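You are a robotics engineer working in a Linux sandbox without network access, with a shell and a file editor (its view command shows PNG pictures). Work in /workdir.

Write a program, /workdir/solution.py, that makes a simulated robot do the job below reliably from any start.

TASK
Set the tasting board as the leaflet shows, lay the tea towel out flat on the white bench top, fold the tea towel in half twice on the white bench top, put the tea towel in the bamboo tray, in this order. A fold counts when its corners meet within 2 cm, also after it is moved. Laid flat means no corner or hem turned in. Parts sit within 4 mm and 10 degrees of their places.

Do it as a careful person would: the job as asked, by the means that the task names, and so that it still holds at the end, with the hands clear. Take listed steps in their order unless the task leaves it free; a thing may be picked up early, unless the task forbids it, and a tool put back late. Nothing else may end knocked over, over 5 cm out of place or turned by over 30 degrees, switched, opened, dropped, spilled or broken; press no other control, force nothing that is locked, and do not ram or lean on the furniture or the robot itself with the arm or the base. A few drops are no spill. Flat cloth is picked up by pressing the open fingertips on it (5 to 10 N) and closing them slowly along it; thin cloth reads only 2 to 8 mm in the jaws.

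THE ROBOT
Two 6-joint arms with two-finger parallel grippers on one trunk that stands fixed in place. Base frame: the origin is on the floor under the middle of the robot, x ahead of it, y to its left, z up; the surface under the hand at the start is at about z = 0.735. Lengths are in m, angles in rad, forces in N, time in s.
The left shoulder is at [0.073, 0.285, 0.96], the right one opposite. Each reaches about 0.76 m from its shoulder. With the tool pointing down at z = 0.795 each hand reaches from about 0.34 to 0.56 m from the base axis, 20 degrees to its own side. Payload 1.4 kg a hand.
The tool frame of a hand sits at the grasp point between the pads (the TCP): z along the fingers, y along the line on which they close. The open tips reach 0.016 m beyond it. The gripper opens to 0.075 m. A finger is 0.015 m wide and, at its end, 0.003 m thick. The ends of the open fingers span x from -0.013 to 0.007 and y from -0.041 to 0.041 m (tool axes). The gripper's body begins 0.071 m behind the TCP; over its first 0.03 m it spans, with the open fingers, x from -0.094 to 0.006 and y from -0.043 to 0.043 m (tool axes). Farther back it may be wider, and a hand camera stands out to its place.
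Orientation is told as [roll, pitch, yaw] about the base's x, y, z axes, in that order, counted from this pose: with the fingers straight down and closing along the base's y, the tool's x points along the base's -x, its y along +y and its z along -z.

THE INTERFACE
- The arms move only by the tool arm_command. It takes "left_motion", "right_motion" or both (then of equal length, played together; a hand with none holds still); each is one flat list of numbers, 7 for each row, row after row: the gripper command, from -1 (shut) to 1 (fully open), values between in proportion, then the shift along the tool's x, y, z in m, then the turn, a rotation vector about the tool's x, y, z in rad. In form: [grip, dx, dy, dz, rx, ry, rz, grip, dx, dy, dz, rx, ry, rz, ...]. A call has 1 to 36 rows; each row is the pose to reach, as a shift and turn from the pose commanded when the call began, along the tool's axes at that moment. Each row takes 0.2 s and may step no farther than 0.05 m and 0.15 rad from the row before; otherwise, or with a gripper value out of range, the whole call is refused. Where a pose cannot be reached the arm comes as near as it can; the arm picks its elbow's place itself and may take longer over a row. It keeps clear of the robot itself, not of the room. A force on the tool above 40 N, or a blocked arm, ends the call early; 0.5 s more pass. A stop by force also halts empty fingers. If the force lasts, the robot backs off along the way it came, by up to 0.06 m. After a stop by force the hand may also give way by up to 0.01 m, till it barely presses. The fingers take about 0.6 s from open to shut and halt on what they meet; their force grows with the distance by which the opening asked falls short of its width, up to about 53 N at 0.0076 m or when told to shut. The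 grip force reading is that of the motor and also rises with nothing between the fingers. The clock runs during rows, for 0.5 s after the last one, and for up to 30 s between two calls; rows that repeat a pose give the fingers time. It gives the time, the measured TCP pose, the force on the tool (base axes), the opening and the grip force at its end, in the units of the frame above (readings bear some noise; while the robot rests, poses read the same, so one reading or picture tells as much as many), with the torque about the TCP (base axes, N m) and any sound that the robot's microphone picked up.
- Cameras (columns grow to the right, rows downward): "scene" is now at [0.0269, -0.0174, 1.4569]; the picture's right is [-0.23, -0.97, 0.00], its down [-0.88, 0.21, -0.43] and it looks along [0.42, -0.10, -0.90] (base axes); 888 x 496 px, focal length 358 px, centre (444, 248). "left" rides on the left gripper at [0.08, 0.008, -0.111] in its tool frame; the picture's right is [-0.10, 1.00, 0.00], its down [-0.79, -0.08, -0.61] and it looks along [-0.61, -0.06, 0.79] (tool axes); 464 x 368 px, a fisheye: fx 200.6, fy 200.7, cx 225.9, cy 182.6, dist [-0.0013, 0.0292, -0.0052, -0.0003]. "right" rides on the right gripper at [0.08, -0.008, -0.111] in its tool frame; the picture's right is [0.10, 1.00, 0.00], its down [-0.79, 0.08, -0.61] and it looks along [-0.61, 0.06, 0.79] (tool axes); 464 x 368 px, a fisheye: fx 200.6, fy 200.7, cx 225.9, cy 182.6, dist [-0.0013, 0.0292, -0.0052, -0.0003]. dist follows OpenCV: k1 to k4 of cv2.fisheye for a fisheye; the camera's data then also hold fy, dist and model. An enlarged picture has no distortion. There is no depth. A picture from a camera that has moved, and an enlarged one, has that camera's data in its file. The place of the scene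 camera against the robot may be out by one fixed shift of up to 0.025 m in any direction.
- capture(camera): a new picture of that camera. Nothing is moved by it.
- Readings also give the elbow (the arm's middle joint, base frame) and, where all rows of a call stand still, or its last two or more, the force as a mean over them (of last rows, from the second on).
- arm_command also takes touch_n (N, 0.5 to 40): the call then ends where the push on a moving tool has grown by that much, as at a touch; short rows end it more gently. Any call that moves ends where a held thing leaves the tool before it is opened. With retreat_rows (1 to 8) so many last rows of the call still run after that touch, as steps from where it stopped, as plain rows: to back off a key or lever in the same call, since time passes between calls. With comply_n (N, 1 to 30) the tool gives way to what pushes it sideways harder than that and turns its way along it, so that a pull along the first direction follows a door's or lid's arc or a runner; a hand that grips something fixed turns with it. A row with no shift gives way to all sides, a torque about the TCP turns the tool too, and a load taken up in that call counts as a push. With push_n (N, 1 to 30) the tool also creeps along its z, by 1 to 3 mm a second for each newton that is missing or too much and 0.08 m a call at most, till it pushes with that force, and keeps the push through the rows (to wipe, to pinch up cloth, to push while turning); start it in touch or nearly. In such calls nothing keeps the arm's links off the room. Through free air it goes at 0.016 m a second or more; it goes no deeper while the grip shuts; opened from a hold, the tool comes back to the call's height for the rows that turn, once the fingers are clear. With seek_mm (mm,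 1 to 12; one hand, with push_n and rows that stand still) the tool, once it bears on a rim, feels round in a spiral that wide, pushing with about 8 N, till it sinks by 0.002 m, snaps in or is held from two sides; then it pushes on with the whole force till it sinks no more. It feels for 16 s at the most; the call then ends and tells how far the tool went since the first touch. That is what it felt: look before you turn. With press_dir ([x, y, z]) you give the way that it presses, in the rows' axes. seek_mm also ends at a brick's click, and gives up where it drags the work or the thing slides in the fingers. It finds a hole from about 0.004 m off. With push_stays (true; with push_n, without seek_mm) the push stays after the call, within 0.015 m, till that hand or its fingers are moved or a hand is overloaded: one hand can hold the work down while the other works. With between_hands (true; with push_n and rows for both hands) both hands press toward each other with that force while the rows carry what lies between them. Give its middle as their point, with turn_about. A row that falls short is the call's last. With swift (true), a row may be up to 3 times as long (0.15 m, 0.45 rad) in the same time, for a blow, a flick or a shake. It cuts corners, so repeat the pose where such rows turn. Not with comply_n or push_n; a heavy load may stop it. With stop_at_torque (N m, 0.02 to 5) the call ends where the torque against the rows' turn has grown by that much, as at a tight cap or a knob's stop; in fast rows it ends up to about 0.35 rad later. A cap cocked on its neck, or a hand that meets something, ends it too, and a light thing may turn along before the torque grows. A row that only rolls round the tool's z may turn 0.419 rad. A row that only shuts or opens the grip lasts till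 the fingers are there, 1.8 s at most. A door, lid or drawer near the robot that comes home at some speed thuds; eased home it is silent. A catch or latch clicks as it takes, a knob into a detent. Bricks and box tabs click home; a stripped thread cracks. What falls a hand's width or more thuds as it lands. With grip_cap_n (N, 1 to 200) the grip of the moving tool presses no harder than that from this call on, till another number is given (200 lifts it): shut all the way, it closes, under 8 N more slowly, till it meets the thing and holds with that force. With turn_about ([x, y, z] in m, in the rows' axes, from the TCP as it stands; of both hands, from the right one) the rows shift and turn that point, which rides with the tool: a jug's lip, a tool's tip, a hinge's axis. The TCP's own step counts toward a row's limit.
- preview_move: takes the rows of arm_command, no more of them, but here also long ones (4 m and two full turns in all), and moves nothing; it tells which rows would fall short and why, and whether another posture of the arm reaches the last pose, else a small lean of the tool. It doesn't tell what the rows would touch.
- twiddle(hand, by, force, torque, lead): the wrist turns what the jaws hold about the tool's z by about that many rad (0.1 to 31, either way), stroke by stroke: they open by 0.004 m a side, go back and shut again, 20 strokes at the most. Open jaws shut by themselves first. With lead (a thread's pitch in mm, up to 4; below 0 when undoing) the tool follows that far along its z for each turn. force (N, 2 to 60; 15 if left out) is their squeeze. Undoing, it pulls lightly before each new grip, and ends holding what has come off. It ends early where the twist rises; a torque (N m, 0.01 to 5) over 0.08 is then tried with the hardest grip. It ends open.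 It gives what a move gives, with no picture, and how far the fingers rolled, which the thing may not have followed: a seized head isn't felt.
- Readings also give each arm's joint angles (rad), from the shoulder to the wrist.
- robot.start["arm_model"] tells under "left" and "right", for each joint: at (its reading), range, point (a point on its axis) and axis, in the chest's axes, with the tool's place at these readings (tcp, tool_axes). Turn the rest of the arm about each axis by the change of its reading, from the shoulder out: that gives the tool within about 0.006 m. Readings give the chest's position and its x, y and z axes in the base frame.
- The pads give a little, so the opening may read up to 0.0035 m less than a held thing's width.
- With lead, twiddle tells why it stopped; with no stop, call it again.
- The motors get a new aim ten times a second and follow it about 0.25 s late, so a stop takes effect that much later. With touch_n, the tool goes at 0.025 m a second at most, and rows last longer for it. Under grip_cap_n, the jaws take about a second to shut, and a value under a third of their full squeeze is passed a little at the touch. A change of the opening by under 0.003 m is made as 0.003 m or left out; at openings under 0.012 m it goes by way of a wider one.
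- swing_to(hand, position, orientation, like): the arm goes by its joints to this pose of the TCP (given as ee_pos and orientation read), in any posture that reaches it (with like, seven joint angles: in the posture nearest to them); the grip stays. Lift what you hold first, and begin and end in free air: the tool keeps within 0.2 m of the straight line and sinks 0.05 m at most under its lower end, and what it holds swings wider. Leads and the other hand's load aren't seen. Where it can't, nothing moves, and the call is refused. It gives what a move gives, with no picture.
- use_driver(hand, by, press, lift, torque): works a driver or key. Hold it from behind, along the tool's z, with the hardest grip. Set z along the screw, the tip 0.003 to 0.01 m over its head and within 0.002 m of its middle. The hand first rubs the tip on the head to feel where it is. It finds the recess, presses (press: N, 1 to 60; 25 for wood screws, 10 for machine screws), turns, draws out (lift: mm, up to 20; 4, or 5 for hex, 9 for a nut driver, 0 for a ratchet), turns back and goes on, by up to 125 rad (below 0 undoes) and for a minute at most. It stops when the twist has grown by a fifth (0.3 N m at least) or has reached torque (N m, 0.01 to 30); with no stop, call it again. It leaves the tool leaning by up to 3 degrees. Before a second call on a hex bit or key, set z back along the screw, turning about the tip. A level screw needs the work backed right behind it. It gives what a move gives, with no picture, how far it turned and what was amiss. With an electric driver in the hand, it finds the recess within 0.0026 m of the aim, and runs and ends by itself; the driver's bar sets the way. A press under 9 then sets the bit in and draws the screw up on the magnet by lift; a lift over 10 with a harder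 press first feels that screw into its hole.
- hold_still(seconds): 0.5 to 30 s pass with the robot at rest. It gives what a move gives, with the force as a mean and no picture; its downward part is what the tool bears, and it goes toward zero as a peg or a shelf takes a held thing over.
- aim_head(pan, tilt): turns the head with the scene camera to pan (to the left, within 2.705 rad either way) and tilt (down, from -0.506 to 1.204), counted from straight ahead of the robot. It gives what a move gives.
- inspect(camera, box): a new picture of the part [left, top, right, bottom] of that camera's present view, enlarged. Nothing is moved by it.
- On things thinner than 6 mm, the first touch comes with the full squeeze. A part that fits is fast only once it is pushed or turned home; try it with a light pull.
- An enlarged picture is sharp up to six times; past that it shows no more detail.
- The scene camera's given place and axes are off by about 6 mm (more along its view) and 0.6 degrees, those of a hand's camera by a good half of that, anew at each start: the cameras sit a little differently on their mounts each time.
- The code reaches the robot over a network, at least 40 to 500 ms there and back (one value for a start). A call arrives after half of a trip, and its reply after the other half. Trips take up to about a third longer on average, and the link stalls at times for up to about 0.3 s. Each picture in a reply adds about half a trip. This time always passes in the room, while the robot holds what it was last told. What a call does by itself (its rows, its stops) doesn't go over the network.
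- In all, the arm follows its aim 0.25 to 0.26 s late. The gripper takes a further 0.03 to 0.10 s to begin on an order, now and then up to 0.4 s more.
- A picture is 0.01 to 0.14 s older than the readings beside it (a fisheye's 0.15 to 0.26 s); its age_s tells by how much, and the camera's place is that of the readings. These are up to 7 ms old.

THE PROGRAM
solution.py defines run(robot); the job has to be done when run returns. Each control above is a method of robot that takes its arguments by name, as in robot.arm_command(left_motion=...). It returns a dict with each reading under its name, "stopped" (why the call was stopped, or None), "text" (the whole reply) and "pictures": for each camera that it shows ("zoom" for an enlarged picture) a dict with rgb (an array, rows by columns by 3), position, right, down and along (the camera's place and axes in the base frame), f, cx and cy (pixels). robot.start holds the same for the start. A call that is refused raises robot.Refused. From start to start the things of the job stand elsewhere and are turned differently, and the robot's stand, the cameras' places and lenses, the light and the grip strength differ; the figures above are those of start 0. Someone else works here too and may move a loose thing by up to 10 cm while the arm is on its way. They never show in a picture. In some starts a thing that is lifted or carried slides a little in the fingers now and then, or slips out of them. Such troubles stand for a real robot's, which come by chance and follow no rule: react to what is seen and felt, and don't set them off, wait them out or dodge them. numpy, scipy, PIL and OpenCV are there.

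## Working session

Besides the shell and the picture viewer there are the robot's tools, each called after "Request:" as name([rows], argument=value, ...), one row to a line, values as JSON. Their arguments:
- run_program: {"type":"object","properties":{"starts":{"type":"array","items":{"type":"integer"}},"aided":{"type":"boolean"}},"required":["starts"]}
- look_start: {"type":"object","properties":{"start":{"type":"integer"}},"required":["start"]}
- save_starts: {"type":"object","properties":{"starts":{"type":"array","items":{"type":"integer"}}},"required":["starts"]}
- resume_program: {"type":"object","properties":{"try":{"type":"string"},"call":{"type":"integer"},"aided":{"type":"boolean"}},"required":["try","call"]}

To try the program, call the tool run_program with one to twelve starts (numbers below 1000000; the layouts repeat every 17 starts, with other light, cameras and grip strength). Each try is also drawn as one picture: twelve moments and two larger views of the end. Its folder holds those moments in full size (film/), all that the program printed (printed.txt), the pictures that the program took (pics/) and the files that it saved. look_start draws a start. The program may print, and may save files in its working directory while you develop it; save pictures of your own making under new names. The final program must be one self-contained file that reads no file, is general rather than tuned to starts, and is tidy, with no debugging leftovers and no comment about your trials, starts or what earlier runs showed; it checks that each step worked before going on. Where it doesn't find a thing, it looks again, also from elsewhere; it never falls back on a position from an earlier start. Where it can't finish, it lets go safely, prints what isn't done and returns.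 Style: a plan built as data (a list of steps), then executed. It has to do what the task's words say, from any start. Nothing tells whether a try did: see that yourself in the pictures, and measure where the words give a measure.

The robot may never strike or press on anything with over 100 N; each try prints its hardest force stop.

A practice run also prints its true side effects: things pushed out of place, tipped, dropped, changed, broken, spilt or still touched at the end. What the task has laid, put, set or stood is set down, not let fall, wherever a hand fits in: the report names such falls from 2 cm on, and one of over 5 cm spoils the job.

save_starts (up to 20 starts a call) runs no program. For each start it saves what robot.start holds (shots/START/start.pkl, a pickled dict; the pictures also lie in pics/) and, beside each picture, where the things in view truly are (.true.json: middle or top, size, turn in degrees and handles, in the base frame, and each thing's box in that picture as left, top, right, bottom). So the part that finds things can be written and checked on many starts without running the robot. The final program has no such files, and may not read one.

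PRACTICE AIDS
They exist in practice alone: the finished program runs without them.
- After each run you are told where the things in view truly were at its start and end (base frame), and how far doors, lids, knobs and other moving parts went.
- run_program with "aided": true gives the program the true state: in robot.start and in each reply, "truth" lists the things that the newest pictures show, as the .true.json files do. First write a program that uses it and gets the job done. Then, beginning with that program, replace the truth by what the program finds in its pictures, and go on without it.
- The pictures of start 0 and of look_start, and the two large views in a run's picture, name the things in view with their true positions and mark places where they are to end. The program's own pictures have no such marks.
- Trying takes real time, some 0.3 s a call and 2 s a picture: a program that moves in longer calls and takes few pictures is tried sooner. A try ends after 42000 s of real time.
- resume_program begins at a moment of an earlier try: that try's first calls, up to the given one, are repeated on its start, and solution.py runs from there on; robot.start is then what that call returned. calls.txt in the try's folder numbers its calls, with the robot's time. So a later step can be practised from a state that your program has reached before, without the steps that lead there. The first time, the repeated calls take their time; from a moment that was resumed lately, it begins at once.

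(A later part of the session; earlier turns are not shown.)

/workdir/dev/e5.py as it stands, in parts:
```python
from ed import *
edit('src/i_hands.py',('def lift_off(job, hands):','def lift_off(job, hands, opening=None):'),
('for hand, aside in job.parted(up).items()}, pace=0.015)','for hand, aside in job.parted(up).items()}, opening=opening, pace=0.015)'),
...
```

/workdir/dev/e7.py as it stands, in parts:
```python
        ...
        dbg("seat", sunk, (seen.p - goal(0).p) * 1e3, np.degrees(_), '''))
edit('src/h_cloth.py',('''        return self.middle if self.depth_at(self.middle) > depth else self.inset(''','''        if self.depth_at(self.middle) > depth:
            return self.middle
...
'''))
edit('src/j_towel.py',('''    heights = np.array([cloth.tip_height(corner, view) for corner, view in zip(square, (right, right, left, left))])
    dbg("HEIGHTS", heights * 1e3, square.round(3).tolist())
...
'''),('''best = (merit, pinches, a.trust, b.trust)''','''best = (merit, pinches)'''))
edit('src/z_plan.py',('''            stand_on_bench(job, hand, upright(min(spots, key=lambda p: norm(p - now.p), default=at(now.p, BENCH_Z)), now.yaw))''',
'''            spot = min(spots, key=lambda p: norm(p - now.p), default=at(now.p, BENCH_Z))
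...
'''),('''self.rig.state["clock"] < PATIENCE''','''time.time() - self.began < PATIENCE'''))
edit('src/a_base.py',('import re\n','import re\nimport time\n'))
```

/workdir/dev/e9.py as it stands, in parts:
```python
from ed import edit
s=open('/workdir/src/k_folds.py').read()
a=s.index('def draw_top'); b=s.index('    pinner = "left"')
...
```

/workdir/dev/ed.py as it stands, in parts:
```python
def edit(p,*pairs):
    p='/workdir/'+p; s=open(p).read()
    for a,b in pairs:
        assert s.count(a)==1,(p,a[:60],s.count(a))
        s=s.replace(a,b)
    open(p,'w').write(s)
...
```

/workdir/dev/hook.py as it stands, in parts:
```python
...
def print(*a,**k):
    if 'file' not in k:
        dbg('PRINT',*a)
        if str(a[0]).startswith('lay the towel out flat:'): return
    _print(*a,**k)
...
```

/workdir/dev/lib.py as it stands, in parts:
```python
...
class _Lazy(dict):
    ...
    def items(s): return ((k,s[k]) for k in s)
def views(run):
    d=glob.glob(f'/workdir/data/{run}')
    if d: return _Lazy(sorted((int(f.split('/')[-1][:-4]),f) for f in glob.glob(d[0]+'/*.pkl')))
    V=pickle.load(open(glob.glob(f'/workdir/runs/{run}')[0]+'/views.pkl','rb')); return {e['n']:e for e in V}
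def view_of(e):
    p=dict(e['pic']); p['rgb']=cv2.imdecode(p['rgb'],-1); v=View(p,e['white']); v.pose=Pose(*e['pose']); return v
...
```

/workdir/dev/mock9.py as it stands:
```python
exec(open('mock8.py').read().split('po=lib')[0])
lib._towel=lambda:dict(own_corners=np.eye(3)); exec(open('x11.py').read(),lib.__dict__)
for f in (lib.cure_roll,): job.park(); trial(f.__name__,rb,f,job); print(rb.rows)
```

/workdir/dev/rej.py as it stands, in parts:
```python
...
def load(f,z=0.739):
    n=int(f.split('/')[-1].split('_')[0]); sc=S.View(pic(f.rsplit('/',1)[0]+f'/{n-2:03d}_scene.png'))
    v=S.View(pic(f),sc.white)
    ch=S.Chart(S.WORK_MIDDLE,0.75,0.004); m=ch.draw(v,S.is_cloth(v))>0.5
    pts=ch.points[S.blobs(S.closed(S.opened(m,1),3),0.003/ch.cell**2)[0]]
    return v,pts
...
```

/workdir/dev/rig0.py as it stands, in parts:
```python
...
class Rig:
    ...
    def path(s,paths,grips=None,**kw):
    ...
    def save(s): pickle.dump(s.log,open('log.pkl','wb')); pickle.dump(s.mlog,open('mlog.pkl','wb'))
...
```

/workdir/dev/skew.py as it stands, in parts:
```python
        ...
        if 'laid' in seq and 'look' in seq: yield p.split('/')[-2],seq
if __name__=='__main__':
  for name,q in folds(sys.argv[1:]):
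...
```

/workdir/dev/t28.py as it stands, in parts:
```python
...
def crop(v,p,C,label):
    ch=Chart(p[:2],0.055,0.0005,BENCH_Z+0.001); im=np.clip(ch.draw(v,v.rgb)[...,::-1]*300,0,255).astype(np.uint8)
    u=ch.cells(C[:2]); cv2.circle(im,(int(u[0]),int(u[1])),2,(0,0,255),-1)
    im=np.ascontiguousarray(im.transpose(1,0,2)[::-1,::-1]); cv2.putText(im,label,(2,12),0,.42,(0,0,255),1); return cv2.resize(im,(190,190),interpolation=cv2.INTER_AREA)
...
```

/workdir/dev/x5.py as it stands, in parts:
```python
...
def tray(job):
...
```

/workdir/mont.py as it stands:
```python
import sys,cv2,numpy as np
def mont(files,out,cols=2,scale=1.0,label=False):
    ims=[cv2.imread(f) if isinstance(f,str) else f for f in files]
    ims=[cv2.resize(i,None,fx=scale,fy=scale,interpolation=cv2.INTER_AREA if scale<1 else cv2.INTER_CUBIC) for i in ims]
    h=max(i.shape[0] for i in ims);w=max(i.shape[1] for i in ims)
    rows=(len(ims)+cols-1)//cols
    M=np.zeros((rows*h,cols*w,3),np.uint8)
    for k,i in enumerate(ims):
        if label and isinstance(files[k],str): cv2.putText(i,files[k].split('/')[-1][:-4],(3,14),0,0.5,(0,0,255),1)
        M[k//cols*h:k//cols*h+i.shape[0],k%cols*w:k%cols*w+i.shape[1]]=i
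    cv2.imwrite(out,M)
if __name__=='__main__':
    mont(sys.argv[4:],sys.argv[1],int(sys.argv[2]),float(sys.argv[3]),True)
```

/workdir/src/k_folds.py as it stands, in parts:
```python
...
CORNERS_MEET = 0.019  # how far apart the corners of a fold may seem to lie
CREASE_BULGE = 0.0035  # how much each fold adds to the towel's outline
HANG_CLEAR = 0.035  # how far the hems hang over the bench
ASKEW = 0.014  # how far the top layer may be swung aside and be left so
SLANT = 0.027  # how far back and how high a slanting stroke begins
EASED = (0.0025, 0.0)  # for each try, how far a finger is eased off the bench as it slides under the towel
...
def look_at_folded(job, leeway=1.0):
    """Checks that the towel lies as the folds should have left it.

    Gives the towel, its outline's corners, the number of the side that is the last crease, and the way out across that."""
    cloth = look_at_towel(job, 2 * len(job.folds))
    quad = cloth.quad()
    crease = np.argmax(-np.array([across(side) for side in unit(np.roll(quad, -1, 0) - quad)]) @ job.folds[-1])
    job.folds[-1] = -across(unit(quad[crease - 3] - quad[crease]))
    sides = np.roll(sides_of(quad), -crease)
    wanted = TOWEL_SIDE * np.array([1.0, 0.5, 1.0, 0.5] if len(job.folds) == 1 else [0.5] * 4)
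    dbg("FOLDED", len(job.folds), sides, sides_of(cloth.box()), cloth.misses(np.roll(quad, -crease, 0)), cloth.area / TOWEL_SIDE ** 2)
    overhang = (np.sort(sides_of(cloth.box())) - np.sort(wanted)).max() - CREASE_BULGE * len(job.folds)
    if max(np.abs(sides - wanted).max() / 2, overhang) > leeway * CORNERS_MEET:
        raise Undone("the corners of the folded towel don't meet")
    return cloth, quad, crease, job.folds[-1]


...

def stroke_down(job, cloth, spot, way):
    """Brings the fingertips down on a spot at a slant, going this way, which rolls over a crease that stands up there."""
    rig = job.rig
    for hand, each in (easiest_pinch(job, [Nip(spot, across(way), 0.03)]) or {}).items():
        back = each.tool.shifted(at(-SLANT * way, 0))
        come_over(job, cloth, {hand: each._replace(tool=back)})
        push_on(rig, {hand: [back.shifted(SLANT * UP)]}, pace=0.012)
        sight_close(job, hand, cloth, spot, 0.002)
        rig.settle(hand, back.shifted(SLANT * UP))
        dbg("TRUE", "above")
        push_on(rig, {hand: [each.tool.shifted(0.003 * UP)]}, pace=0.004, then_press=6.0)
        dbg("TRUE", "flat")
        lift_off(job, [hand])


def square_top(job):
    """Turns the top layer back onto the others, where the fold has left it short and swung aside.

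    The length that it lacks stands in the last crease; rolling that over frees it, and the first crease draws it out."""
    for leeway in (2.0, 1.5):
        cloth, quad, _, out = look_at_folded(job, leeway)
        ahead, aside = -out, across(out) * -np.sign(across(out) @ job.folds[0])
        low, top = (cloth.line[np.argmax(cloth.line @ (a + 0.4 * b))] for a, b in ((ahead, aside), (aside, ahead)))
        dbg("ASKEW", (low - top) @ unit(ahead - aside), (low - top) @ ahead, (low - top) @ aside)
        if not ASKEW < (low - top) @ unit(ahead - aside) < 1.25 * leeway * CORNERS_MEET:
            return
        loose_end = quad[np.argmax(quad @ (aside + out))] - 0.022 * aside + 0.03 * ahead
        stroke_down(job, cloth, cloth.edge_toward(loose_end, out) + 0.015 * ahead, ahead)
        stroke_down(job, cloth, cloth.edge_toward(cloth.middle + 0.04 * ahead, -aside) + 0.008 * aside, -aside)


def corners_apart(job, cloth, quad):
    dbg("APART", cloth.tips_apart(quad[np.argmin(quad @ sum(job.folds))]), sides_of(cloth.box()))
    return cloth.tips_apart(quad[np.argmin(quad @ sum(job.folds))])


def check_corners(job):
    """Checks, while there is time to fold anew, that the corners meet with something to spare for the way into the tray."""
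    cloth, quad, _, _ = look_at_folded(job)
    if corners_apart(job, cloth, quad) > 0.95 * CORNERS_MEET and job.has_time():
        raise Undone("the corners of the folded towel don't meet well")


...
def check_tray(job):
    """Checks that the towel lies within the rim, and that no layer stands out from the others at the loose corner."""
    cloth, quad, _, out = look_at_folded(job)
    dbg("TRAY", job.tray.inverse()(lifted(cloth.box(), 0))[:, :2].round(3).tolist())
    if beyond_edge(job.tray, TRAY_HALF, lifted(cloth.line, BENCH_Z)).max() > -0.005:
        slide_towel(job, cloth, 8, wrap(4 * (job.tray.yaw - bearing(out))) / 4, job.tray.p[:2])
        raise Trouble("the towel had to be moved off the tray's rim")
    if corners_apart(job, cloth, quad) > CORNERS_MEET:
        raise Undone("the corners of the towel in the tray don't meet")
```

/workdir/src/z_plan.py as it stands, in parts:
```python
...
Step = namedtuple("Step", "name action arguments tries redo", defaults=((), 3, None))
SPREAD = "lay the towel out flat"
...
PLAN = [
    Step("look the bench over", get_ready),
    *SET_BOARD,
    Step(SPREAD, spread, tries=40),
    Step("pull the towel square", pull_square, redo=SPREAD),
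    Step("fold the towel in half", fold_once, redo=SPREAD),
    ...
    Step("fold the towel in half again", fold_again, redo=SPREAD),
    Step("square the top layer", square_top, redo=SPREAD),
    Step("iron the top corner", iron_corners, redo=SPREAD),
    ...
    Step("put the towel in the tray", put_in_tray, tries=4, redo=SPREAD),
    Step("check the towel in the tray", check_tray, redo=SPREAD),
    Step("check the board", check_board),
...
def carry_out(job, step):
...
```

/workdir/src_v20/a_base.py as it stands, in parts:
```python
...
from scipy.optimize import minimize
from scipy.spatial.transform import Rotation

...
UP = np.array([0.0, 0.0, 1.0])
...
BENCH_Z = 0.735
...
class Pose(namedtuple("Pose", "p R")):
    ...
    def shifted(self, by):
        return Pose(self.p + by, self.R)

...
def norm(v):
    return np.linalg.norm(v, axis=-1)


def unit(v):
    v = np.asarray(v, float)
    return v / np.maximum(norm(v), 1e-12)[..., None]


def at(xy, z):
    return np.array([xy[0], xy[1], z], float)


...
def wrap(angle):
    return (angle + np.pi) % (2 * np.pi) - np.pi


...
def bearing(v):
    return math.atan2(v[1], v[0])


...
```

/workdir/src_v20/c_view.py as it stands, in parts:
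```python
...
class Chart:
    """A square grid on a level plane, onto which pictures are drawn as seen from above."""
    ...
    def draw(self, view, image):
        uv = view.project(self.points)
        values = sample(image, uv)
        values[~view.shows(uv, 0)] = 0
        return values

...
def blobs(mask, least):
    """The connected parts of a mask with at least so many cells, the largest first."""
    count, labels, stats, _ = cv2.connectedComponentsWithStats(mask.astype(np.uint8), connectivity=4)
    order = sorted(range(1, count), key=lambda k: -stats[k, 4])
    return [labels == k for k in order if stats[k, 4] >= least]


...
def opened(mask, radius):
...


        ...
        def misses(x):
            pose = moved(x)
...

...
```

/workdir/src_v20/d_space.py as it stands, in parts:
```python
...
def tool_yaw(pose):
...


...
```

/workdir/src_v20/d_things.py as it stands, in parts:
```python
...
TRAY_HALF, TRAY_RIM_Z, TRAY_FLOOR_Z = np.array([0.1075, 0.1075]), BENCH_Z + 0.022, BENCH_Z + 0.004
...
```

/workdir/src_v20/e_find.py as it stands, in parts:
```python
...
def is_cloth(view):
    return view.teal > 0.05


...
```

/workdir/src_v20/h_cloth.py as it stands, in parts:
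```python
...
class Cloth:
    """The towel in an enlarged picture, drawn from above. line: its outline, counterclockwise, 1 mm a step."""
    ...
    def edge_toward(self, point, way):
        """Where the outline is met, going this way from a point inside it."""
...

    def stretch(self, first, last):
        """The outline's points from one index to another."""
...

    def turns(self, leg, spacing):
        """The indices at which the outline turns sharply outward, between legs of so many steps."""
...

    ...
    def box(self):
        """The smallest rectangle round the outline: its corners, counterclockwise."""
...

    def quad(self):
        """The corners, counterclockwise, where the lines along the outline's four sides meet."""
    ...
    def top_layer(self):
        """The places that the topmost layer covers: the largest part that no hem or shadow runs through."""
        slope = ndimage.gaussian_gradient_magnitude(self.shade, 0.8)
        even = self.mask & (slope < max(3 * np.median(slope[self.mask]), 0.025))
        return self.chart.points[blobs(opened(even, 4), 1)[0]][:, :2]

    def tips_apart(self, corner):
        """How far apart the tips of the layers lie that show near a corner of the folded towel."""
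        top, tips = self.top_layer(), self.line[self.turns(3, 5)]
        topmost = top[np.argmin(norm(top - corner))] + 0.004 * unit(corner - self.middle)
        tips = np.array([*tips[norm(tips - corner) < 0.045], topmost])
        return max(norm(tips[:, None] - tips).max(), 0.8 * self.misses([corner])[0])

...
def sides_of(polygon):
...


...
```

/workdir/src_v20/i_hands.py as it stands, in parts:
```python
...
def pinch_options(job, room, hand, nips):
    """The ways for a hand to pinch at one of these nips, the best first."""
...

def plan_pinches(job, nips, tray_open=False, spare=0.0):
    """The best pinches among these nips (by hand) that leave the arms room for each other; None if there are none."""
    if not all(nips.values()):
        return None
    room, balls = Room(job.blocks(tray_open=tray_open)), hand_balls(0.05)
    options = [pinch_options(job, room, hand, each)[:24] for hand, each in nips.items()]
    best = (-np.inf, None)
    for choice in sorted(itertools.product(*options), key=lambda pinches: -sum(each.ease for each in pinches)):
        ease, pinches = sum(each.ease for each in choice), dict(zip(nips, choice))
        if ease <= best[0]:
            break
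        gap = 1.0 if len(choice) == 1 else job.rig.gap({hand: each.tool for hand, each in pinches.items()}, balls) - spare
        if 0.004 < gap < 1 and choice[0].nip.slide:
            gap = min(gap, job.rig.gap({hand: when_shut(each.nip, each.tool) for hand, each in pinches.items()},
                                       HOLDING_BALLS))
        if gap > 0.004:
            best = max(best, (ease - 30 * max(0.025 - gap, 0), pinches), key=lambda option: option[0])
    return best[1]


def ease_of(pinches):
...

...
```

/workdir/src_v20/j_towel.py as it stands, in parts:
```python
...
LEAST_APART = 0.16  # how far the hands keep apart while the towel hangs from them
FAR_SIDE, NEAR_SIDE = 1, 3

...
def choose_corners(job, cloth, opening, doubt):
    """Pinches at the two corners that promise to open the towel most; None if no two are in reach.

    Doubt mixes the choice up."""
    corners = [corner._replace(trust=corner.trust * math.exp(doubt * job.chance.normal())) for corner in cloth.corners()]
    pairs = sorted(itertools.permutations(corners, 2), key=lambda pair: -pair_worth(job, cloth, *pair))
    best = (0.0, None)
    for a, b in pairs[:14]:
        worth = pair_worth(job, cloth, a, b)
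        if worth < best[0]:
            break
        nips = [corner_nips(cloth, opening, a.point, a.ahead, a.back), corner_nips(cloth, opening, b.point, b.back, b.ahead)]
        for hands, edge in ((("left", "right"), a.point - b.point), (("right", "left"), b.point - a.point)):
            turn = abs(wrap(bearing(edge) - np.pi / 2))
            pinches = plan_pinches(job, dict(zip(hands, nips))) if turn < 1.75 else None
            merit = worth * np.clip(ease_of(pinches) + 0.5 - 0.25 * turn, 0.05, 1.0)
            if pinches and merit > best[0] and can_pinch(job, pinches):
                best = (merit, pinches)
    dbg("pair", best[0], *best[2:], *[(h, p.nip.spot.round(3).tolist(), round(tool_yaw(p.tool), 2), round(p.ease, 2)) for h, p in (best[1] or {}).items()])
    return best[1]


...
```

```bash
cd /workdir/dev; cat > t77.py <<'E'
from lib import *
import multiprocessing as mp
def one(p):
    name=p.split('/')[-2]; M=pickle.load(open(p,'rb')); V=views(name); out=[]; on=False; last=None
    for m in M:
        on=on or m['tag']=='gathered' or name[:3] in('088','090')
        if m['tag']!='look' or not on: continue
        C=m['C']; sp=norm(C[:,None]-C).max()
        if sp>0.04: on=False; continue
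        if last is not None and norm(C-last).max()<0.0015: continue
        last=C
        try:
            v=view_of(V[m['n']]); ch=Chart(C.mean(0)[:2],0.25,0.004); k=blobs(ch.draw(v,is_cloth(v))>0.5,100)[0]; c=Cloth(v,ch.points[k],0.739); q=c.quad()
        except Exception as e: continue
        out.append((name,m['n'],C,c.__dict__|{'chart':c.chart.__dict__},q[np.argmin(norm(q-C.mean(0)[:2]))]))
    return out
if __name__=='__main__':
    P=sorted(sum((glob.glob(f'/workdir/runs/{r}_*/marks.pkl') for r in('066','072','081','088','090')),[]))
    with mp.Pool(2) as p: R=sum(p.map(one,P),[])
    pickle.dump(R,open('tips3.pkl','wb')); print(len(R))
E
cat > t78.py <<'E'
from lib import *
from scipy.signal import find_peaks
D=[]
for name,n,C,d,k in pickle.load(open('tips3.pkl','rb')):
    c=Cloth.__new__(Cloth); c.__dict__=dict(d); c.chart=Chart.__new__(Chart); c.chart.__dict__=d['chart']; D.append((name,n,C,c,k))
T=np.array([norm(C[:,None]-C).max() for _,_,C,_,_ in D])*1e3
def top0(c,k,lim=0.025,f=3):
    slope=ndimage.gaussian_gradient_magnitude(c.shade,0.8); even=c.mask&(slope<max(f*np.median(slope[c.mask]),lim))
    top=c.chart.points[blobs(opened(even,4),1)[0]][:,:2]; return top[np.argmin(norm(top-k))]+0.004*unit(k-c.middle)
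def top1(c,k,lim,size=7):
    s=c.shade-cv2.medianBlur(c.shade.astype(np.float32),5) if size==5 else c.shade-ndimage.gaussian_filter(c.shade,1.5)
    slope=ndimage.gaussian_filter(np.abs(s),0.8); even=c.mask&(slope<max(3*np.median(slope[c.mask]),lim))
    top=c.chart.points[blobs(opened(even,4),1)[0]][:,:2]; return top[np.argmin(norm(top-k))]+0.005*unit(k-c.middle)
tops={'g25':lambda c,k:top0(c,k),'g35':lambda c,k:top0(c,k,0.035),'h10':lambda c,k:top1(c,k,0.01),'h20':lambda c,k:top1(c,k,0.02)}
def peaks(c,k,p):
    i=np.argmin(norm(c.line-k)); L=c.stretch(i-60,i+60); return L[find_peaks(L@unit(k-c.middle),prominence=p)[0]]
tips={'t35':lambda c,k:c.line[c.turns(3,5)],'t57':lambda c,k:c.line[c.turns(5,7)],'p0':lambda c,k:peaks(c,k,0),'p.3':lambda c,k:peaks(c,k,0.0003)}
def report(tag,E):
    near=(T>12)&(T<28); print(tag,'bias %.1f mad %.1f'%(np.median((E-T)[near]),np.median(np.abs(E-T-np.median((E-T)[near]))[near])),*['| %d: FA %d FR %d'%(th,((E<=th)&(T>20)).sum(),((E>th)&(T<18)).sum()) for th in(16,17,18,19,20)])
if __name__=='__main__':
  print(len(T),(T<18).sum(),(T>20).sum())
  TP={a:[f(c,k) for *_,c,k in D] for a,f in tops.items()}; TI={a:[f(c,k) for *_,c,k in D] for a,f in tips.items()}; R={}
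  for a in TP:
    for b in TI:
        E=[]
        for (*_,c,k),t,p in zip(D,TP[a],TI[b]):
            P=np.array([*p[norm(p-k)<0.045],t]); E.append(1e3*max(norm(P[:,None]-P).max(),0.8*c.misses([k])[0]))
        R[a,b]=np.array(E); report(a+' '+b,R[a,b])
  pickle.dump(R,open('t78.pkl','wb'))
E
time timeout 100 python3 t77.py; time timeout 100 python3 t78.py
```

```text
134
134 52 71
g25 t35 bias -8.6 mad 4.4 | 16: FA 22 FR 5 | 17: FA 24 FR 3 | 18: FA 27 FR 1 | 19: FA 31 FR 1 | 20: FA 35 FR 1
g25 t57 bias -8.3 mad 4.6 | 16: FA 18 FR 4 | 17: FA 21 FR 3 | 18: FA 23 FR 2 | 19: FA 25 FR 1 | 20: FA 28 FR 1
g25 p0 bias -7.7 mad 5.0 | 16: FA 14 FR 4 | 17: FA 15 FR 1 | 18: FA 17 FR 1 | 19: FA 21 FR 1 | 20: FA 23 FR 1
g25 p.3 bias -8.1 mad 4.8 | 16: FA 16 FR 3 | 17: FA 18 FR 1 | 18: FA 21 FR 1 | 19: FA 25 FR 1 | 20: FA 27 FR 1
g35 t35 bias -9.3 mad 3.9 | 16: FA 22 FR 5 | 17: FA 24 FR 3 | 18: FA 27 FR 1 | 19: FA 31 FR 1 | 20: FA 35 FR 1
g35 t57 bias -8.9 mad 4.3 | 16: FA 19 FR 4 | 17: FA 21 FR 3 | 18: FA 23 FR 2 | 19: FA 25 FR 1 | 20: FA 27 FR 1
g35 p0 bias -8.1 mad 5.0 | 16: FA 15 FR 4 | 17: FA 16 FR 1 | 18: FA 18 FR 1 | 19: FA 21 FR 1 | 20: FA 23 FR 1
g35 p.3 bias -8.4 mad 4.5 | 16: FA 17 FR 3 | 17: FA 19 FR 1 | 18: FA 22 FR 1 | 19: FA 25 FR 1 | 20: FA 27 FR 1
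h10 t35 bias -9.1 mad 4.2 | 16: FA 23 FR 5 | 17: FA 25 FR 3 | 18: FA 27 FR 1 | 19: FA 31 FR 1 | 20: FA 33 FR 1
h10 t57 bias -8.6 mad 4.5 | 16: FA 20 FR 4 | 17: FA 22 FR 3 | 18: FA 23 FR 2 | 19: FA 25 FR 1 | 20: FA 28 FR 1
h10 p0 bias -8.1 mad 5.0 | 16: FA 16 FR 4 | 17: FA 17 FR 1 | 18: FA 18 FR 1 | 19: FA 22 FR 1 | 20: FA 23 FR 1
h10 p.3 bias -8.4 mad 4.5 | 16: FA 18 FR 3 | 17: FA 20 FR 1 | 18: FA 22 FR 1 | 19: FA 26 FR 1 | 20: FA 28 FR 1
h20 t35 bias -9.1 mad 4.2 | 16: FA 23 FR 5 | 17: FA 25 FR 3 | 18: FA 27 FR 1 | 19: FA 31 FR 1 | 20: FA 33 FR 1
h20 t57 bias -8.6 mad 4.5 | 16: FA 20 FR 4 | 17: FA 22 FR 3 | 18: FA 23 FR 2 | 19: FA 25 FR 1 | 20: FA 28 FR 1
h20 p0 bias -8.1 mad 5.0 | 16: FA 16 FR 4 | 17: FA 17 FR 1 | 18: FA 18 FR 1 | 19: FA 22 FR 1 | 20: FA 23 FR 1
h20 p.3 bias -8.4 mad 4.5 | 16: FA 18 FR 3 | 17: FA 20 FR 1 | 18: FA 22 FR 1 | 19: FA 26 FR 1 | 20: FA 28 FR 1
real	0m4.001s
user	0m5.250s
sys	0m1.090s

real	0m2.773s
user	0m2.294s
sys	0m0.450s
```

```bash
cd /workdir/dev; cat > t79.py <<'E'
from t78 import *
R=pickle.load(open('t78.pkl','rb')); last=None; s=''
for i,(name,n,C,c,k) in enumerate(D):
    over=1e3*(sides_of(c.box()).max()-0.146-0.007)
    if last is None or last[0]!=name or n-last[1]>150: print(s); s=name[:3]+name[-4:]
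    last=name,n
    s+=' | %d%s %2.0f: %2.0f %2.0f o%.0f'%(n,'T' if C[:,2].min()>0.7395 else '',T[i],R['g25','t35'][i],R['g25','p0'][i],over)
print(s)
E
python3 t79.py
```

```text
066t250 | 527 21:  8 13 o7 | 595 26: 18 17 o11 | 622 25: 27 25 o12 | 681T 21: 19 19 o2
066t256 | 786 17:  3  3 o1 | 847 15:  2  2 o-0 | 871 14:  3  3 o-1 | 923T 33: 32 31 o9
072t262 | 720 19:  2  2 o3 | 763 19:  4  4 o3 | 783 19:  8  8 o7 | 811T 38: 33 33 o13
072t262 | 1208 13:  3  3 o2 | 1264 13:  3  3 o1 | 1280 13:  5  5 o2 | 1308T  9:  6  6 o1
072t264 | 1233 16:  9  9 o1 | 1268 16:  8  9 o2 | 1286 14: 12 11 o1 | 1314T 17:  9 10 o1 | 1342 35: 28 27 o0
072t264 | 1978 21: 18 17 o4 | 2013 15: 17 16 o-0 | 2031 14: 10 13 o6 | 2059T 14:  9  9 o6 | 2087 16:  7  7 o3
072t264 | 2893 12:  4  4 o4 | 2930 14:  4  4 o6 | 2950 15:  5  5 o1 | 2978T 22: 19 19 o6
072t265 | 916 30: 23 23 o2 | 953 28: 25 23 o1 | 969 27: 25 24 o4
072t266 | 1753 14:  9  9 o-3 | 1788 14:  7  7 o-3 | 1804 13:  5  5 o-2 | 1832T 17: 26 21 o8
072t266 | 2826 27: 14 21 o11 | 2868 30: 10 10 o16
072t267 | 1147 31: 17 34 o9 | 1184 31: 18 17 o-0 | 1204 31: 11 25 o3 | 1232T 24: 10 24 o3
072t267 | 2132 16:  5  5 o4 | 2169 17:  4  4 o3 | 2185 17:  4  4 o11 | 2213T 15:  4  4 o17
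072t269 | 887 24: 13 20 o6 | 924 28: 13 23 o14 | 940 29: 23 23 o12
072t270 | 654 30: 28 26 o10 | 689 29: 29 29 o9 | 705 28: 28 28 o6 | 733 28: 29 28 o6 | 758 28: 29 28 o6 | 783 29: 28 28 o7 | 808 29: 28 28 o6 | 830 39: 27 27 o11
072t270 | 1117 28: 15 14 o7 | 1152 26: 14 14 o7 | 1172 26: 14 13 o4 | 1188 26: 15 14 o3 | 1216 26: 13 13 o4 | 1241T 18: 16 10 o3
072t270 | 2553 15:  3  3 o-0 | 2590 15:  2  2 o-1 | 2606 14:  3  3 o2 | 2634T 13: 17 15 o3
072t271 | 1452 24:  4  3 o1 | 1487 24:  5  5 o2 | 1503 24:  3  3 o2 | 1531T 20: 19 19 o1
072t273 | 2515 24: 19 19 o12 | 2550 27: 20 21 o11
081t274 | 1040 33: 13 22 o5 | 1077 33: 27 26 o7 | 1102 28: 48 51 o6
081t274 | 1712 39: 18 40 o14 | 1749 39: 41 40 o15
081t275 | 1074 17:  4  4 o-3 | 1111 16:  4  4 o-2 | 1130 17:  4  4 o8 | 1158T 11: 13 13 o6 | 1180T 10: 10 10 o5
081t276 | 1083 22: 20 20 o8 | 1118 20: 15 20 o8 | 1137 19: 16 21 o10 | 1165 19: 16 21 o11 | 1190 19: 16 21 o9 | 1215 18: 16 21 o9 | 1240 19: 16 16 o9
081t277 | 820 13:  3  3 o1 | 865 16:  3  3 o1 | 884 14:  4  4 o1 | 912T 13:  6  6 o7
081t277 | 1323 24: 14 23 o8 | 1360 25: 19 23 o8
081t277 | 1778 16: 17 17 o1 | 1817 13: 14 13 o-2 | 1836 12: 14 13 o-1 | 1864T 11: 11 10 o1
081t278 | 2018 11:  3  3 o-0 | 2067 10:  3  3 o-2 | 2086 10:  6  6 o6 | 2114T 10:  5  5 o1
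081t282 | 690 31: 21 28 o8 | 725 27: 28 27 o8 | 750 34: 35 45 o8
081t282 | 1367 26: 15 15 o9 | 1406 30: 19 19 o6 | 1431 27:  8 31 o4
081t284 | 1205 30: 26 26 o5 | 1244 34: 17 33 o6 | 1263 33: 33 32 o11 | 1291T 29: 31 30 o7
081t284 | 1802 14:  6  5 o1 | 1839 16:  3  3 o3 | 1860 16:  3  3 o8 | 1888T 14:  6  6 o5
081t285 | 794 21:  5  5 o6 | 834 22: 19 19 o7
081t285 | 1771 38: 28 53 o24
081t286 | 879 39: 35 35 o9 | 918 40: 37 36 o11
081t286 | 1533 26: 23 23 o4 | 1570 26:  9  9 o1 | 1589 25: 12 11 o2 | 1617T 18: 12 11 o4
088t270 | 24 31: 31 30 o9 | 54 26: 25 24 o7 | 105 24: 25 24 o5
090t270 | 18 32: 31 30 o10 | 54 31: 31 31 o10 | 68 17: 16 16 o7
```

```bash
cd /workdir/dev; cat > t80.py <<'E'
from t78 import *
import rej
for a in '299:3326n,4101n,768n,2145n 308:1259n,2035f 301:922f 302:5649n 304:860f 305:1949n,936f 307:2185f 309:1689n 298:2277n,4873f,5735f 300:4145n,6693n 303:4552f,6273f'.split():
  s=a.split(':')[0]
  for n in a.split(':')[1].split(','):
    v,pts=rej.load(f'/workdir/runs/083_start{s}/pics/{int(n[:-1]):03d}_zoom.png'); c=rej.S.Cloth(v,pts,0.739); q=c.quad(); k=q[np.argmax(q@[1 if n[-1]=='f' else -1,-1])]
    o=[]
    for b in('t35','t57','p0','p.3'):
        p=tips[b](c,k)
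        for t in tops.values():
            P=np.array([*p[norm(p-k)<0.045],t(c,k)]); o.append('%2.0f'%(1e3*max(norm(P[:,None]-P).max(),0.8*c.misses([k])[0])))
        o.append('|')
    print(s,n.rjust(5),*o)
E
python3 t80.py
```

```text
299 3326n 27 27 21 21 | 27 27 25 25 | 26 26 26 26 | 21 21  6  6 |
299 4101n 11 11 11 11 | 12 12 12 12 | 11 11 11 11 | 11 11 11 11 |
299  768n 20 20 20 20 | 18 18 18 18 | 18 18 18 18 | 18 18 18 18 |
299 2145n 11 11 11 11 | 21 21 21 21 | 20 20 20 20 | 20 20 20 20 |
308 1259n 35 35 35 35 | 12 12 12 12 | 12 12 12 12 | 12 12 12 12 |
308 2035f  7  7  7  7 |  7  7  7  7 |  7  7  7  7 |  7  7  7  7 |
301  922f 11 12 13 13 | 12 12 13 13 | 12 12 13 13 | 12 12 13 13 |
302 5649n  8  8  8  8 |  8  9  8  8 |  8  8  8  8 |  8  8  8  8 |
304  860f 11 12 12 12 | 11 12 12 12 | 10 11 11 11 |  8  8  8  8 |
305 1949n  9  9 10 10 |  9  9 10 10 |  9  9 10 10 |  9  9 10 10 |
305  936f 46 46 46 46 | 46 46 46 46 | 46 46 46 46 | 46 46 46 46 |
307 2185f 12 12 12 12 | 13 13 13 13 | 11 11 11 11 |  7  7  7  7 |
309 1689n 13 13 13 13 | 13 13 13 13 | 12 12 12 12 | 12 12 12 12 |
298 2277n 17 17 17 17 | 33 33 33 33 | 33 33 33 33 | 33 33 33 33 |
298 4873f 34 34 32 32 | 34 34 32 32 | 34 34 32 32 | 34 34 32 32 |
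298 5735f 30 30 31 31 | 31 31 32 32 | 30 30 31 31 | 30 30 31 31 |
300 4145n 21 21 21 21 | 21 21 21 21 | 21 21 21 21 | 21 21 21 21 |
300 6693n 35 35 35 35 | 36 36 36 36 | 36 36 36 36 | 36 36 36 36 |
303 4552f 22 22 22 22 | 22 22 22 22 | 22 22 22 22 | 22 22 22 22 |
303 6273f 19 19 20 20 |  5  5  5  5 | 18 18 20 20 |  5  5  5  5 |
```

```bash
cd /workdir/dev; grep -n "^from\|^import" ../src/a_base.py; python3 - <<'E'
from ed import edit
edit('src/a_base.py',('from scipy.spatial','from scipy.signal import find_peaks\nfrom scipy.spatial'))
edit('src/h_cloth.py',('''        slope = ndimage.gaussian_gradient_magnitude(self.shade, 0.8)
        even = self.mask & (slope < max(3 * np.median(slope[self.mask]), 0.025))''','''        sharp = ndimage.gaussian_filter(np.abs(self.shade - ndimage.gaussian_filter(self.shade, 1.5)), 0.8)
        even = self.mask & (sharp < max(3 * np.median(sharp[self.mask]), 0.01))'''),
('''        top, tips = self.top_layer(), self.line[self.turns(3, 5)]
        topmost = top[np.argmin(norm(top - corner))] + 0.004 * unit(corner - self.middle)
''','''        top, out, nearest = self.top_layer(), unit(corner - self.middle), np.argmin(norm(self.line - corner))
        edge, topmost = self.stretch(nearest - 60, nearest + 60), top[np.argmin(norm(top - corner))] + 0.005 * out
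        tips = edge[find_peaks(edge @ out)[0]]
'''))
edit('src/i_hands.py',('''def plan_pinches(job, nips, tray_open=False, spare=0.0):
    """The best pinches among these nips (by hand) that leave the arms room for each other; None if there are none."""''',
'''def plan_pinches(job, nips, tray_open=False, spare=0.0, suits=lambda pinch: True):
    """The best pinches among these nips (by hand) that leave the arms room for each other; None if there are none."""'''),
('[pinch_options(job, room, hand, each)[:24] for','[list(filter(suits, pinch_options(job, room, hand, each)))[:24] for'))
edit('src/j_towel.py',('''            turn = abs(wrap(bearing(edge) - np.pi / 2))
            pinches = plan_pinches(job, dict(zip(hands, nips))) if turn < 1.75 else None
            merit = worth * np.clip(ease_of(pinches) + 0.5 - 0.25 * turn, 0.05, 1.0)''','''            turn, most = wrap(np.pi / 2 - bearing(edge)), CLOSE_YAW if norm(edge) < 0.22 else np.pi
            if abs(turn) > 1.75:
                continue
            pinches = plan_pinches(job, dict(zip(hands, nips)), suits=lambda each: abs(tool_yaw(each.tool) + turn) < most)
            merit = worth * np.clip(ease_of(pinches) + 0.5 - 0.25 * abs(turn), 0.05, 1.0)'''),
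('FAR_SIDE, NEAR','CLOSE_YAW = 2.2  # how far hands that are close together may face back before their wrists would meet\nFAR_SIDE, NEAR'))
edit('src/k_folds.py',('''ASKEW = 0.014  # how far the top layer may be swung aside and be left so
''','''LOOP = 0.015  # how high the last crease may stand
'''),
('''CREASE_BULGE = ''','''TIPS_MEET = 0.018  # the same for the layers' tips at the loose corner, which seem a little nearer than they are
CREASE_BULGE = '''),
('def stroke_down(job, cloth, spot, way):','def stroke_down(job, cloth, spot, way, level):'),
('''0.03)]) or {}).items():
        back = each.tool.shifted(at(-SLANT * way, 0))''','''0.03)], tray_open=True) or {}).items():
        back = each.tool.shifted(at(-SLANT * way, level - BENCH_Z))'''),
('[each.tool.shifted(0.003 * UP)]}, pace=0.004','[back.shifted(at(SLANT * way, 0.003))]}, pace=0.004'),
('''def square_top(job):
    """Turns the top layer back onto the others, where the fold has left it short and swung aside.
''','''def square_top(job, level, within):
    """Turns the top layer of the towel at this level back onto the others, where it is short and swung aside.
'''),
('if not ASKEW < (low','if not within < (low'),
('''        loose_end = quad[np.argmax(quad @ (aside + out))] - 0.022 * aside + 0.03 * ahead
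        stroke_down(job, cloth, cloth.edge_toward(loose_end, out) + 0.015 * ahead, ahead)
''','''        loose_end = cloth.edge_toward(quad[np.argmax(quad @ (aside + out))] - 0.022 * aside + 0.03 * ahead, out)
        hidden = LOOP * max((loose_end - cloth.eye[:2]) @ out, 0) / (cloth.eye[2] - level)
        stroke_down(job, cloth, loose_end + (hidden + LOOP) * ahead, ahead, level)
'''),('+ 0.008 * aside, -aside)','+ 0.008 * aside, -aside, level)'),
('''that the corners meet with something to spare for the way into the tray."""''','''that the corners meet."""'''),
('> 0.95 * CORNERS_MEET and','> TIPS_MEET and'),('corners_apart(job, cloth, quad) > CORNERS_MEET','corners_apart(job, cloth, quad) > TIPS_MEET'),("don't meet well","don't meet"))
edit('src/z_plan.py',('square_top, redo','square_top, (BENCH_Z, 0.013), redo'),('''    Step("check the towel in the tray"''','''    Step("square the top layer in the tray", square_top, (TRAY_FLOOR_Z, 0.017), redo=SPREAD),
    Step("check the towel in the tray"'''))
E
cat >> x11.py <<'E'
def do(job,name):
    print(name,carry_out(job,[s for s in PLAN if s.name==name][0]))
E
cat > variants.py <<'E'
VARIANTS={('run',91):dict(same=True,cure=['do(job,"%s")'%s for s in ("square the top layer","iron the top corner","check that the corners meet","turn the towel to the tray","put the towel in the tray")]+['square_top(job,TRAY_FLOOR_Z,0.008)'])}
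E
python3 build.py x10.py x11.py; cat mock8.py | head -12; sed -i 's/(lib.cure_roll,)/(lambda j:lib.square_top(j,BENCH_Z,0.013),)/' mock9.py; timeout 100 python3 mock9.py 2>&1 | tail -20 | cut -c1-200
```

```text
2:import contextlib
3:import itertools
4:import math
5:import re
6:import time
7:from collections import namedtuple
9:import cv2
10:import numpy as np
11:from scipy import ndimage
12:from scipy.optimize import minimize
13:from scipy.spatial.transform import Rotation
3343 lines
import lib
from t16 import *
import json,time
exec(open('x2.py').read().split('class TimeUp')[0]); lib.V=V
exec(open('mockbot.py').read())
lib.dbg=lambda *a:a[0]=='draw top' and print([(x[1],x[2],x[3]) for x in a[2:]],end=' ')
rb,job=setup(15); job.park(); job.place=choose_place(job); job.board=upright([0.51,-0.313,BOARD_Z],np.radians(-81))
e=views('087_start270')[18]; v=view_of(e); ch=Chart([0.39,-0.05],0.25,0.004); c=Cloth(v,ch.points[blobs(ch.draw(v,is_cloth(v))>0.5,100)[0]],0.739)
lib.look_at_towel=lambda job,l=1:c; job.folds=[np.array([0,1.]),np.array([-1.,0])]
po=lib.pinch_options
def spy(job,room,hand,nips):
    r=po(job,room,hand,nips); print(hand,len(r),[(round(bearing(p.nip.way),1),round(tool_yaw(p.tool),1),round(float(np.arccos(-p.tool.R[2,2])),1)) for p in r[:24:2]]); return r
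<lambda> 188
```

Request:
resume_program(try="072_start270", call=641, aided=true)

```text
start 270: the program ran to its end; ended at 1180 s after 221 calls; force stops 0; side effects: none; picture: runs/091_start270/film.png
truly, at the start (base frame, m): tasting board middle [0.502, -0.309, 0.743], turned -81.0 degrees; clay teapot middle [0.351, -0.274, 0.759], turned -94.0 degrees; teapot lid middle [0.484, -0.516, 0.748], turned 110.0 degrees; tasting cup middle [0.357, -0.09, 0.752], turned 56.0 degrees; tasting cup middle [0.262, -0.293, 0.752], turned -41.0 degrees; tasting cup middle [0.343, -0.388, 0.752], turned -80.0 degrees; tea towel middle [0.411, 0.036, 0.751], its own corners [[0.429, 0.148, 0.737], [0.376, 0.063, 0.736], [0.457, -0.059, 0.736], [0.489, 0.076, 0.742]], 25% lying open; white bench top top [0.57, -0.01, 0.735], turned -90.0 degrees; bamboo tray top [0.41, 0.325, 0.739], turned -90.0 degrees; bamboo tray middle [0.41, 0.325, 0.746], turned -90.0 degrees; leaflet middle [0.754, -0.287, 0.868], turned -89.0 degrees
truly, at the end (base frame, m): tasting board middle [0.502, -0.309, 0.743], turned -81.0 degrees; clay teapot middle [0.537, -0.305, 0.769], turned -81.0 degrees; teapot lid middle [0.537, -0.302, 0.799], turned 130.0 degrees; tasting cup middle [0.471, -0.38, 0.762], turned -15.0 degrees; tasting cup middle [0.462, -0.313, 0.762], turned 169.0 degrees; tasting cup middle [0.452, -0.249, 0.762], turned -32.0 degrees; tea towel middle [0.411, 0.341, 0.743], its own corners [[0.343, 0.275, 0.747], [0.355, 0.262, 0.745], [0.357, 0.264, 0.743], [0.353, 0.266, 0.742]], 27% lying open; white bench top top [0.57, -0.01, 0.735], turned -90.0 degrees; bamboo tray top [0.41, 0.325, 0.739], turned -90.0 degrees
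5,9 => 17
 look 15,-44 -2,6 -2,9 6,-5 z 3,3,5,8 => 18
 above 15,-44 -2,6 -2,9 6,-5 z 3,3,5,8 => 18
 flat 12,-36 -2,6 -2,9 5,-5 z 3,3,5,8 => 17
 above 12,-36 -2,6 -2,9 5,-5 z 3,3,5,8 => 17
 flat 6,-32 -3,6 -3,9 2,-3 z 3,4,5,10 => 15
iron the top corner True
 look 6,-32 -3,6 -3,9 3,-3 z 3,3,5,9 => 15
 pressed 6,-31 -2,5 -1,8 2,-3 z 1,4,6,9 => 12
 stance 7,-30 -3,6 -2,8 3,-3 z 1,1,3,6 => 13
 stance 4,-32 -3,6 -2,9 5,-1 z 0,1,3,5 => 14
 stance 2,-34 -4,6 -1,9 6,1 z 0,1,3,5 => 12
 stance 5,-32 -3,6 -1,9 6,-2 z 1,2,4,4 => 14
 stance 2,-33 -3,6 -1,8 6,-2 z 0,1,2,2 => 14
 stance 3,-32 -3,5 0,8 7,-2 z 1,4,6,6 => 13
 stance 4,-32 -4,5 -4,7 5,-2 z 1,3,6,3 => 15
 stance 2,-33 -3,5 -1,9 7,-1 z 1,4,6,6 => 14
 stance 4,-32 -3,5 -1,8 7,-2 z 1,4,6,6 => 14
check that the corners meet True
 look 5,-34 -2,5 0,9 9,-2 z 3,3,5,7 => 15
turn the towel to the tray True
 look 5,-34 -2,5 0,9 9,-2 z 3,3,5,7 => 15
 pressed 5,-34 -2,5 0,9 9,-2 z 3,3,5,7 => 15
 slid -20,-31 -3,5 0,8 9,-3 z 3,3,5,7 => 16
 slid -44,-177 4,3 8,1 -4,-9 z 3,3,5,7 => 17
 look -43,-177 4,3 8,1 -3,-10 z 3,3,5,7 => 17
put the towel in the tray: the fingers didn't get round the folded towel
put the towel in the tray True
 look -43,-177 4,3 8,1 -3,-10 z 3,3,5,7 => 17
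 down -43,-177 4,3 8,1 -3,-10 z 3,3,5,7 => 17
 round -43,-177 4,3 8,1 -3,-10 z 3,3,5,7 => 17
 round -43,-177 4,3 8,1 -3,-10 z 3,3,5,7 => 17
 round -24,-180 4,3 8,1 -3,-9 z 3,3,5,7 => 16
 shut -19,-180 4,4 8,2 -3,-9 z 3,3,5,7 => 17
 opened -18,-181 4,4 8,2 -3,-9 z 3,3,5,7 => 17
 look -18,-181 4,4 8,2 -3,-9 z 3,3,5,7 => 17
 down -18,-181 4,4 8,2 -3,-9 z 3,3,5,7 => 17
 round -18,-181 4,4 8,2 -3,-9 z 3,3,5,7 => 17
 round -18,-181 4,4 8,2 -3,-9 z 3,3,5,7 => 17
 round -9,-182 4,3 8,1 -3,-9 z 3,3,5,7 => 16
 shut -6,-181 5,4 8,2 -16,-17 z 3,4,5,5 => 32
 laid -355,-118 2,2 3,1 -30,-19 z 7,8,10,8 => 40
 opened -354,-119 2,3 3,1 -30,-21 z 7,8,10,8 => 41
 out -354,-119 2,3 3,1 -30,-21 z 7,8,10,9 => 41
 look -354,-119 2,3 3,1 -30,-21 z 7,8,10,9 => 41
 above -354,-119 2,3 3,1 -30,-21 z 7,8,10,9 => 41
 flat -354,-119 2,3 4,1 -30,-21 z 7,8,10,9 => 41
 above -354,-119 2,3 4,1 -29,-21 z 7,8,10,9 => 40
 flat -354,-119 2,3 4,1 -11,-9 z 7,8,10,12 => 19
 look -354,-119 2,3 4,1 -11,-9 z 7,8,10,11 => 19
 above -354,-119 2,3 4,1 -11,-9 z 7,8,10,11 => 19
 flat -354,-119 2,3 4,1 -11,-9 z 7,8,10,11 => 19
 above -354,-119 2,3 4,1 -11,-9 z 7,8,10,11 => 19
 flat -354,-119 2,3 4,1 -10,-8 z 7,8,10,12 => 18
end -354,-119 2,3 4,1 -10,-8 z 7,8,10,12 => 18
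real 517 clock 1179.4 calls 212
```

```bash
cd /workdir; rm -rf src_v21; cp -r src src_v21; grep -E "ASKEW|APART|TRUE (down|round|shut|laid)|TRAY" runs/091_start270/dbg.txt | grep -v PRINT | sed 's/\[\[.*\]\]//' | cut -c1-200; python3 - <<'E'
from PIL import Image
import glob,re,sys
sys.path.insert(0,'dev')
import pickle,numpy as np
M=pickle.load(open('runs/091_start270/marks.pkl','rb'))
import os
ns=sorted(int(f[:-4]) for f in os.listdir('data/091_start270') if f.endswith('.pkl') and f[:-4].isdigit())
pick=[]
for i,m in enumerate(M):
    if m['tag']=='down':
        pick+=[M[i-1]['n'],max(n for n in ns if n<=m['n']),min(n for n in ns if n>M[i+3]['n'])]
L=[m['n'] for m in M if m['tag']=='look']; pick=pick[:3]+[L[-3]]+pick[3:]+[L[-1]]
W=500;H=397
out=Image.new('RGB',(4*W,2*H))
for k,n in enumerate(pick):
    e=pickle.load(open(f'data/091_start270/{n}.pkl','rb')); r=e['pic'].get('rgb')
    if r is None or getattr(r,'ndim',0)!=3:
        import cv2; r=cv2.imdecode(np.frombuffer(e['pic'].get('jpg',e['pic'].get('png',r)),np.uint8),1)
    i=Image.fromarray(r)
    if i.size[0]>500: i=i.crop((131,0,757,496))
    else: i=i.crop((82,20,382,258))
    out.paste(i.resize((W,H),Image.LANCZOS),((k%4)*W,(k//4)*H))
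out.save('pics/a.png')
E
```

```text
  18  863.9 ASKEW 0.0323 0.0235 -0.0222
  40  905.7 ASKEW 0.0163 0.0121 -0.0109
  94  991.5 APART 0.0141 [0.155 0.157 0.155 0.157]
 125 1040.6 TRUE down [-3.467  0.792 -3.007] [-1.0, -0.1, 5.5] 0.28 0.756  ('l', [389, 103, 744], 28.5)
 126 1041.5 TRUE round [-1.867 -0.308  1.5  ] [-2.6, -0.3, 0.2] 0.28 0.756  ('l', [391, 102, 748], 28.8)
 127 1042.9 TRUE round [  2.633 -20.308   3.1  ] [-2.6, 1.5, 2.5] 0.28 0.756  ('l', [395, 81, 750], 28.8)
 128 1044.5 TRUE round [  4.433 -44.608   2.2  ] [-0.1, 1.2, 0.7] 0.27 0.756  ('l', [397, 57, 749], 28.8)
 132 1048.7 TRUE shut 0.27 0.756  ('l', [393, 69, 736], 0.0)
 150 1076.1 TRUE down [-5.449  2.148 -1.766] [-2.5, 2.0, 7.4] 0.27 0.756  ('l', [389, 79, 745], 30.7)
 151 1076.9 TRUE round [-2.248 -1.152  1.2  ] [-1.1, 0.4, -0.7] 0.27 0.756  ('l', [392, 76, 748], 31.0)
 152 1078.4 TRUE round [  2.551 -20.452   0.5  ] [-1.5, 2.5, 1.1] 0.27 0.756  ('l', [397, 56, 747], 31.0)
 153 1080.0 TRUE round [  4.351 -44.952   0.2  ] [-2.1, 1.5, 1.2] 0.27 0.756  ('l', [399, 32, 747], 31.0)
 157 1084.0 TRUE shut 0.27 0.757  ('l', [396, 40, 739], 6.4)
 158 1091.5 TRUE laid 0.26 0.769  ('l', [417, 385, 758], 3.5)
 166 1101.7 ASKEW 0.0412 0.0304 -0.0278
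 188 1140.1 ASKEW 0.0192 0.0164 -0.0107
```

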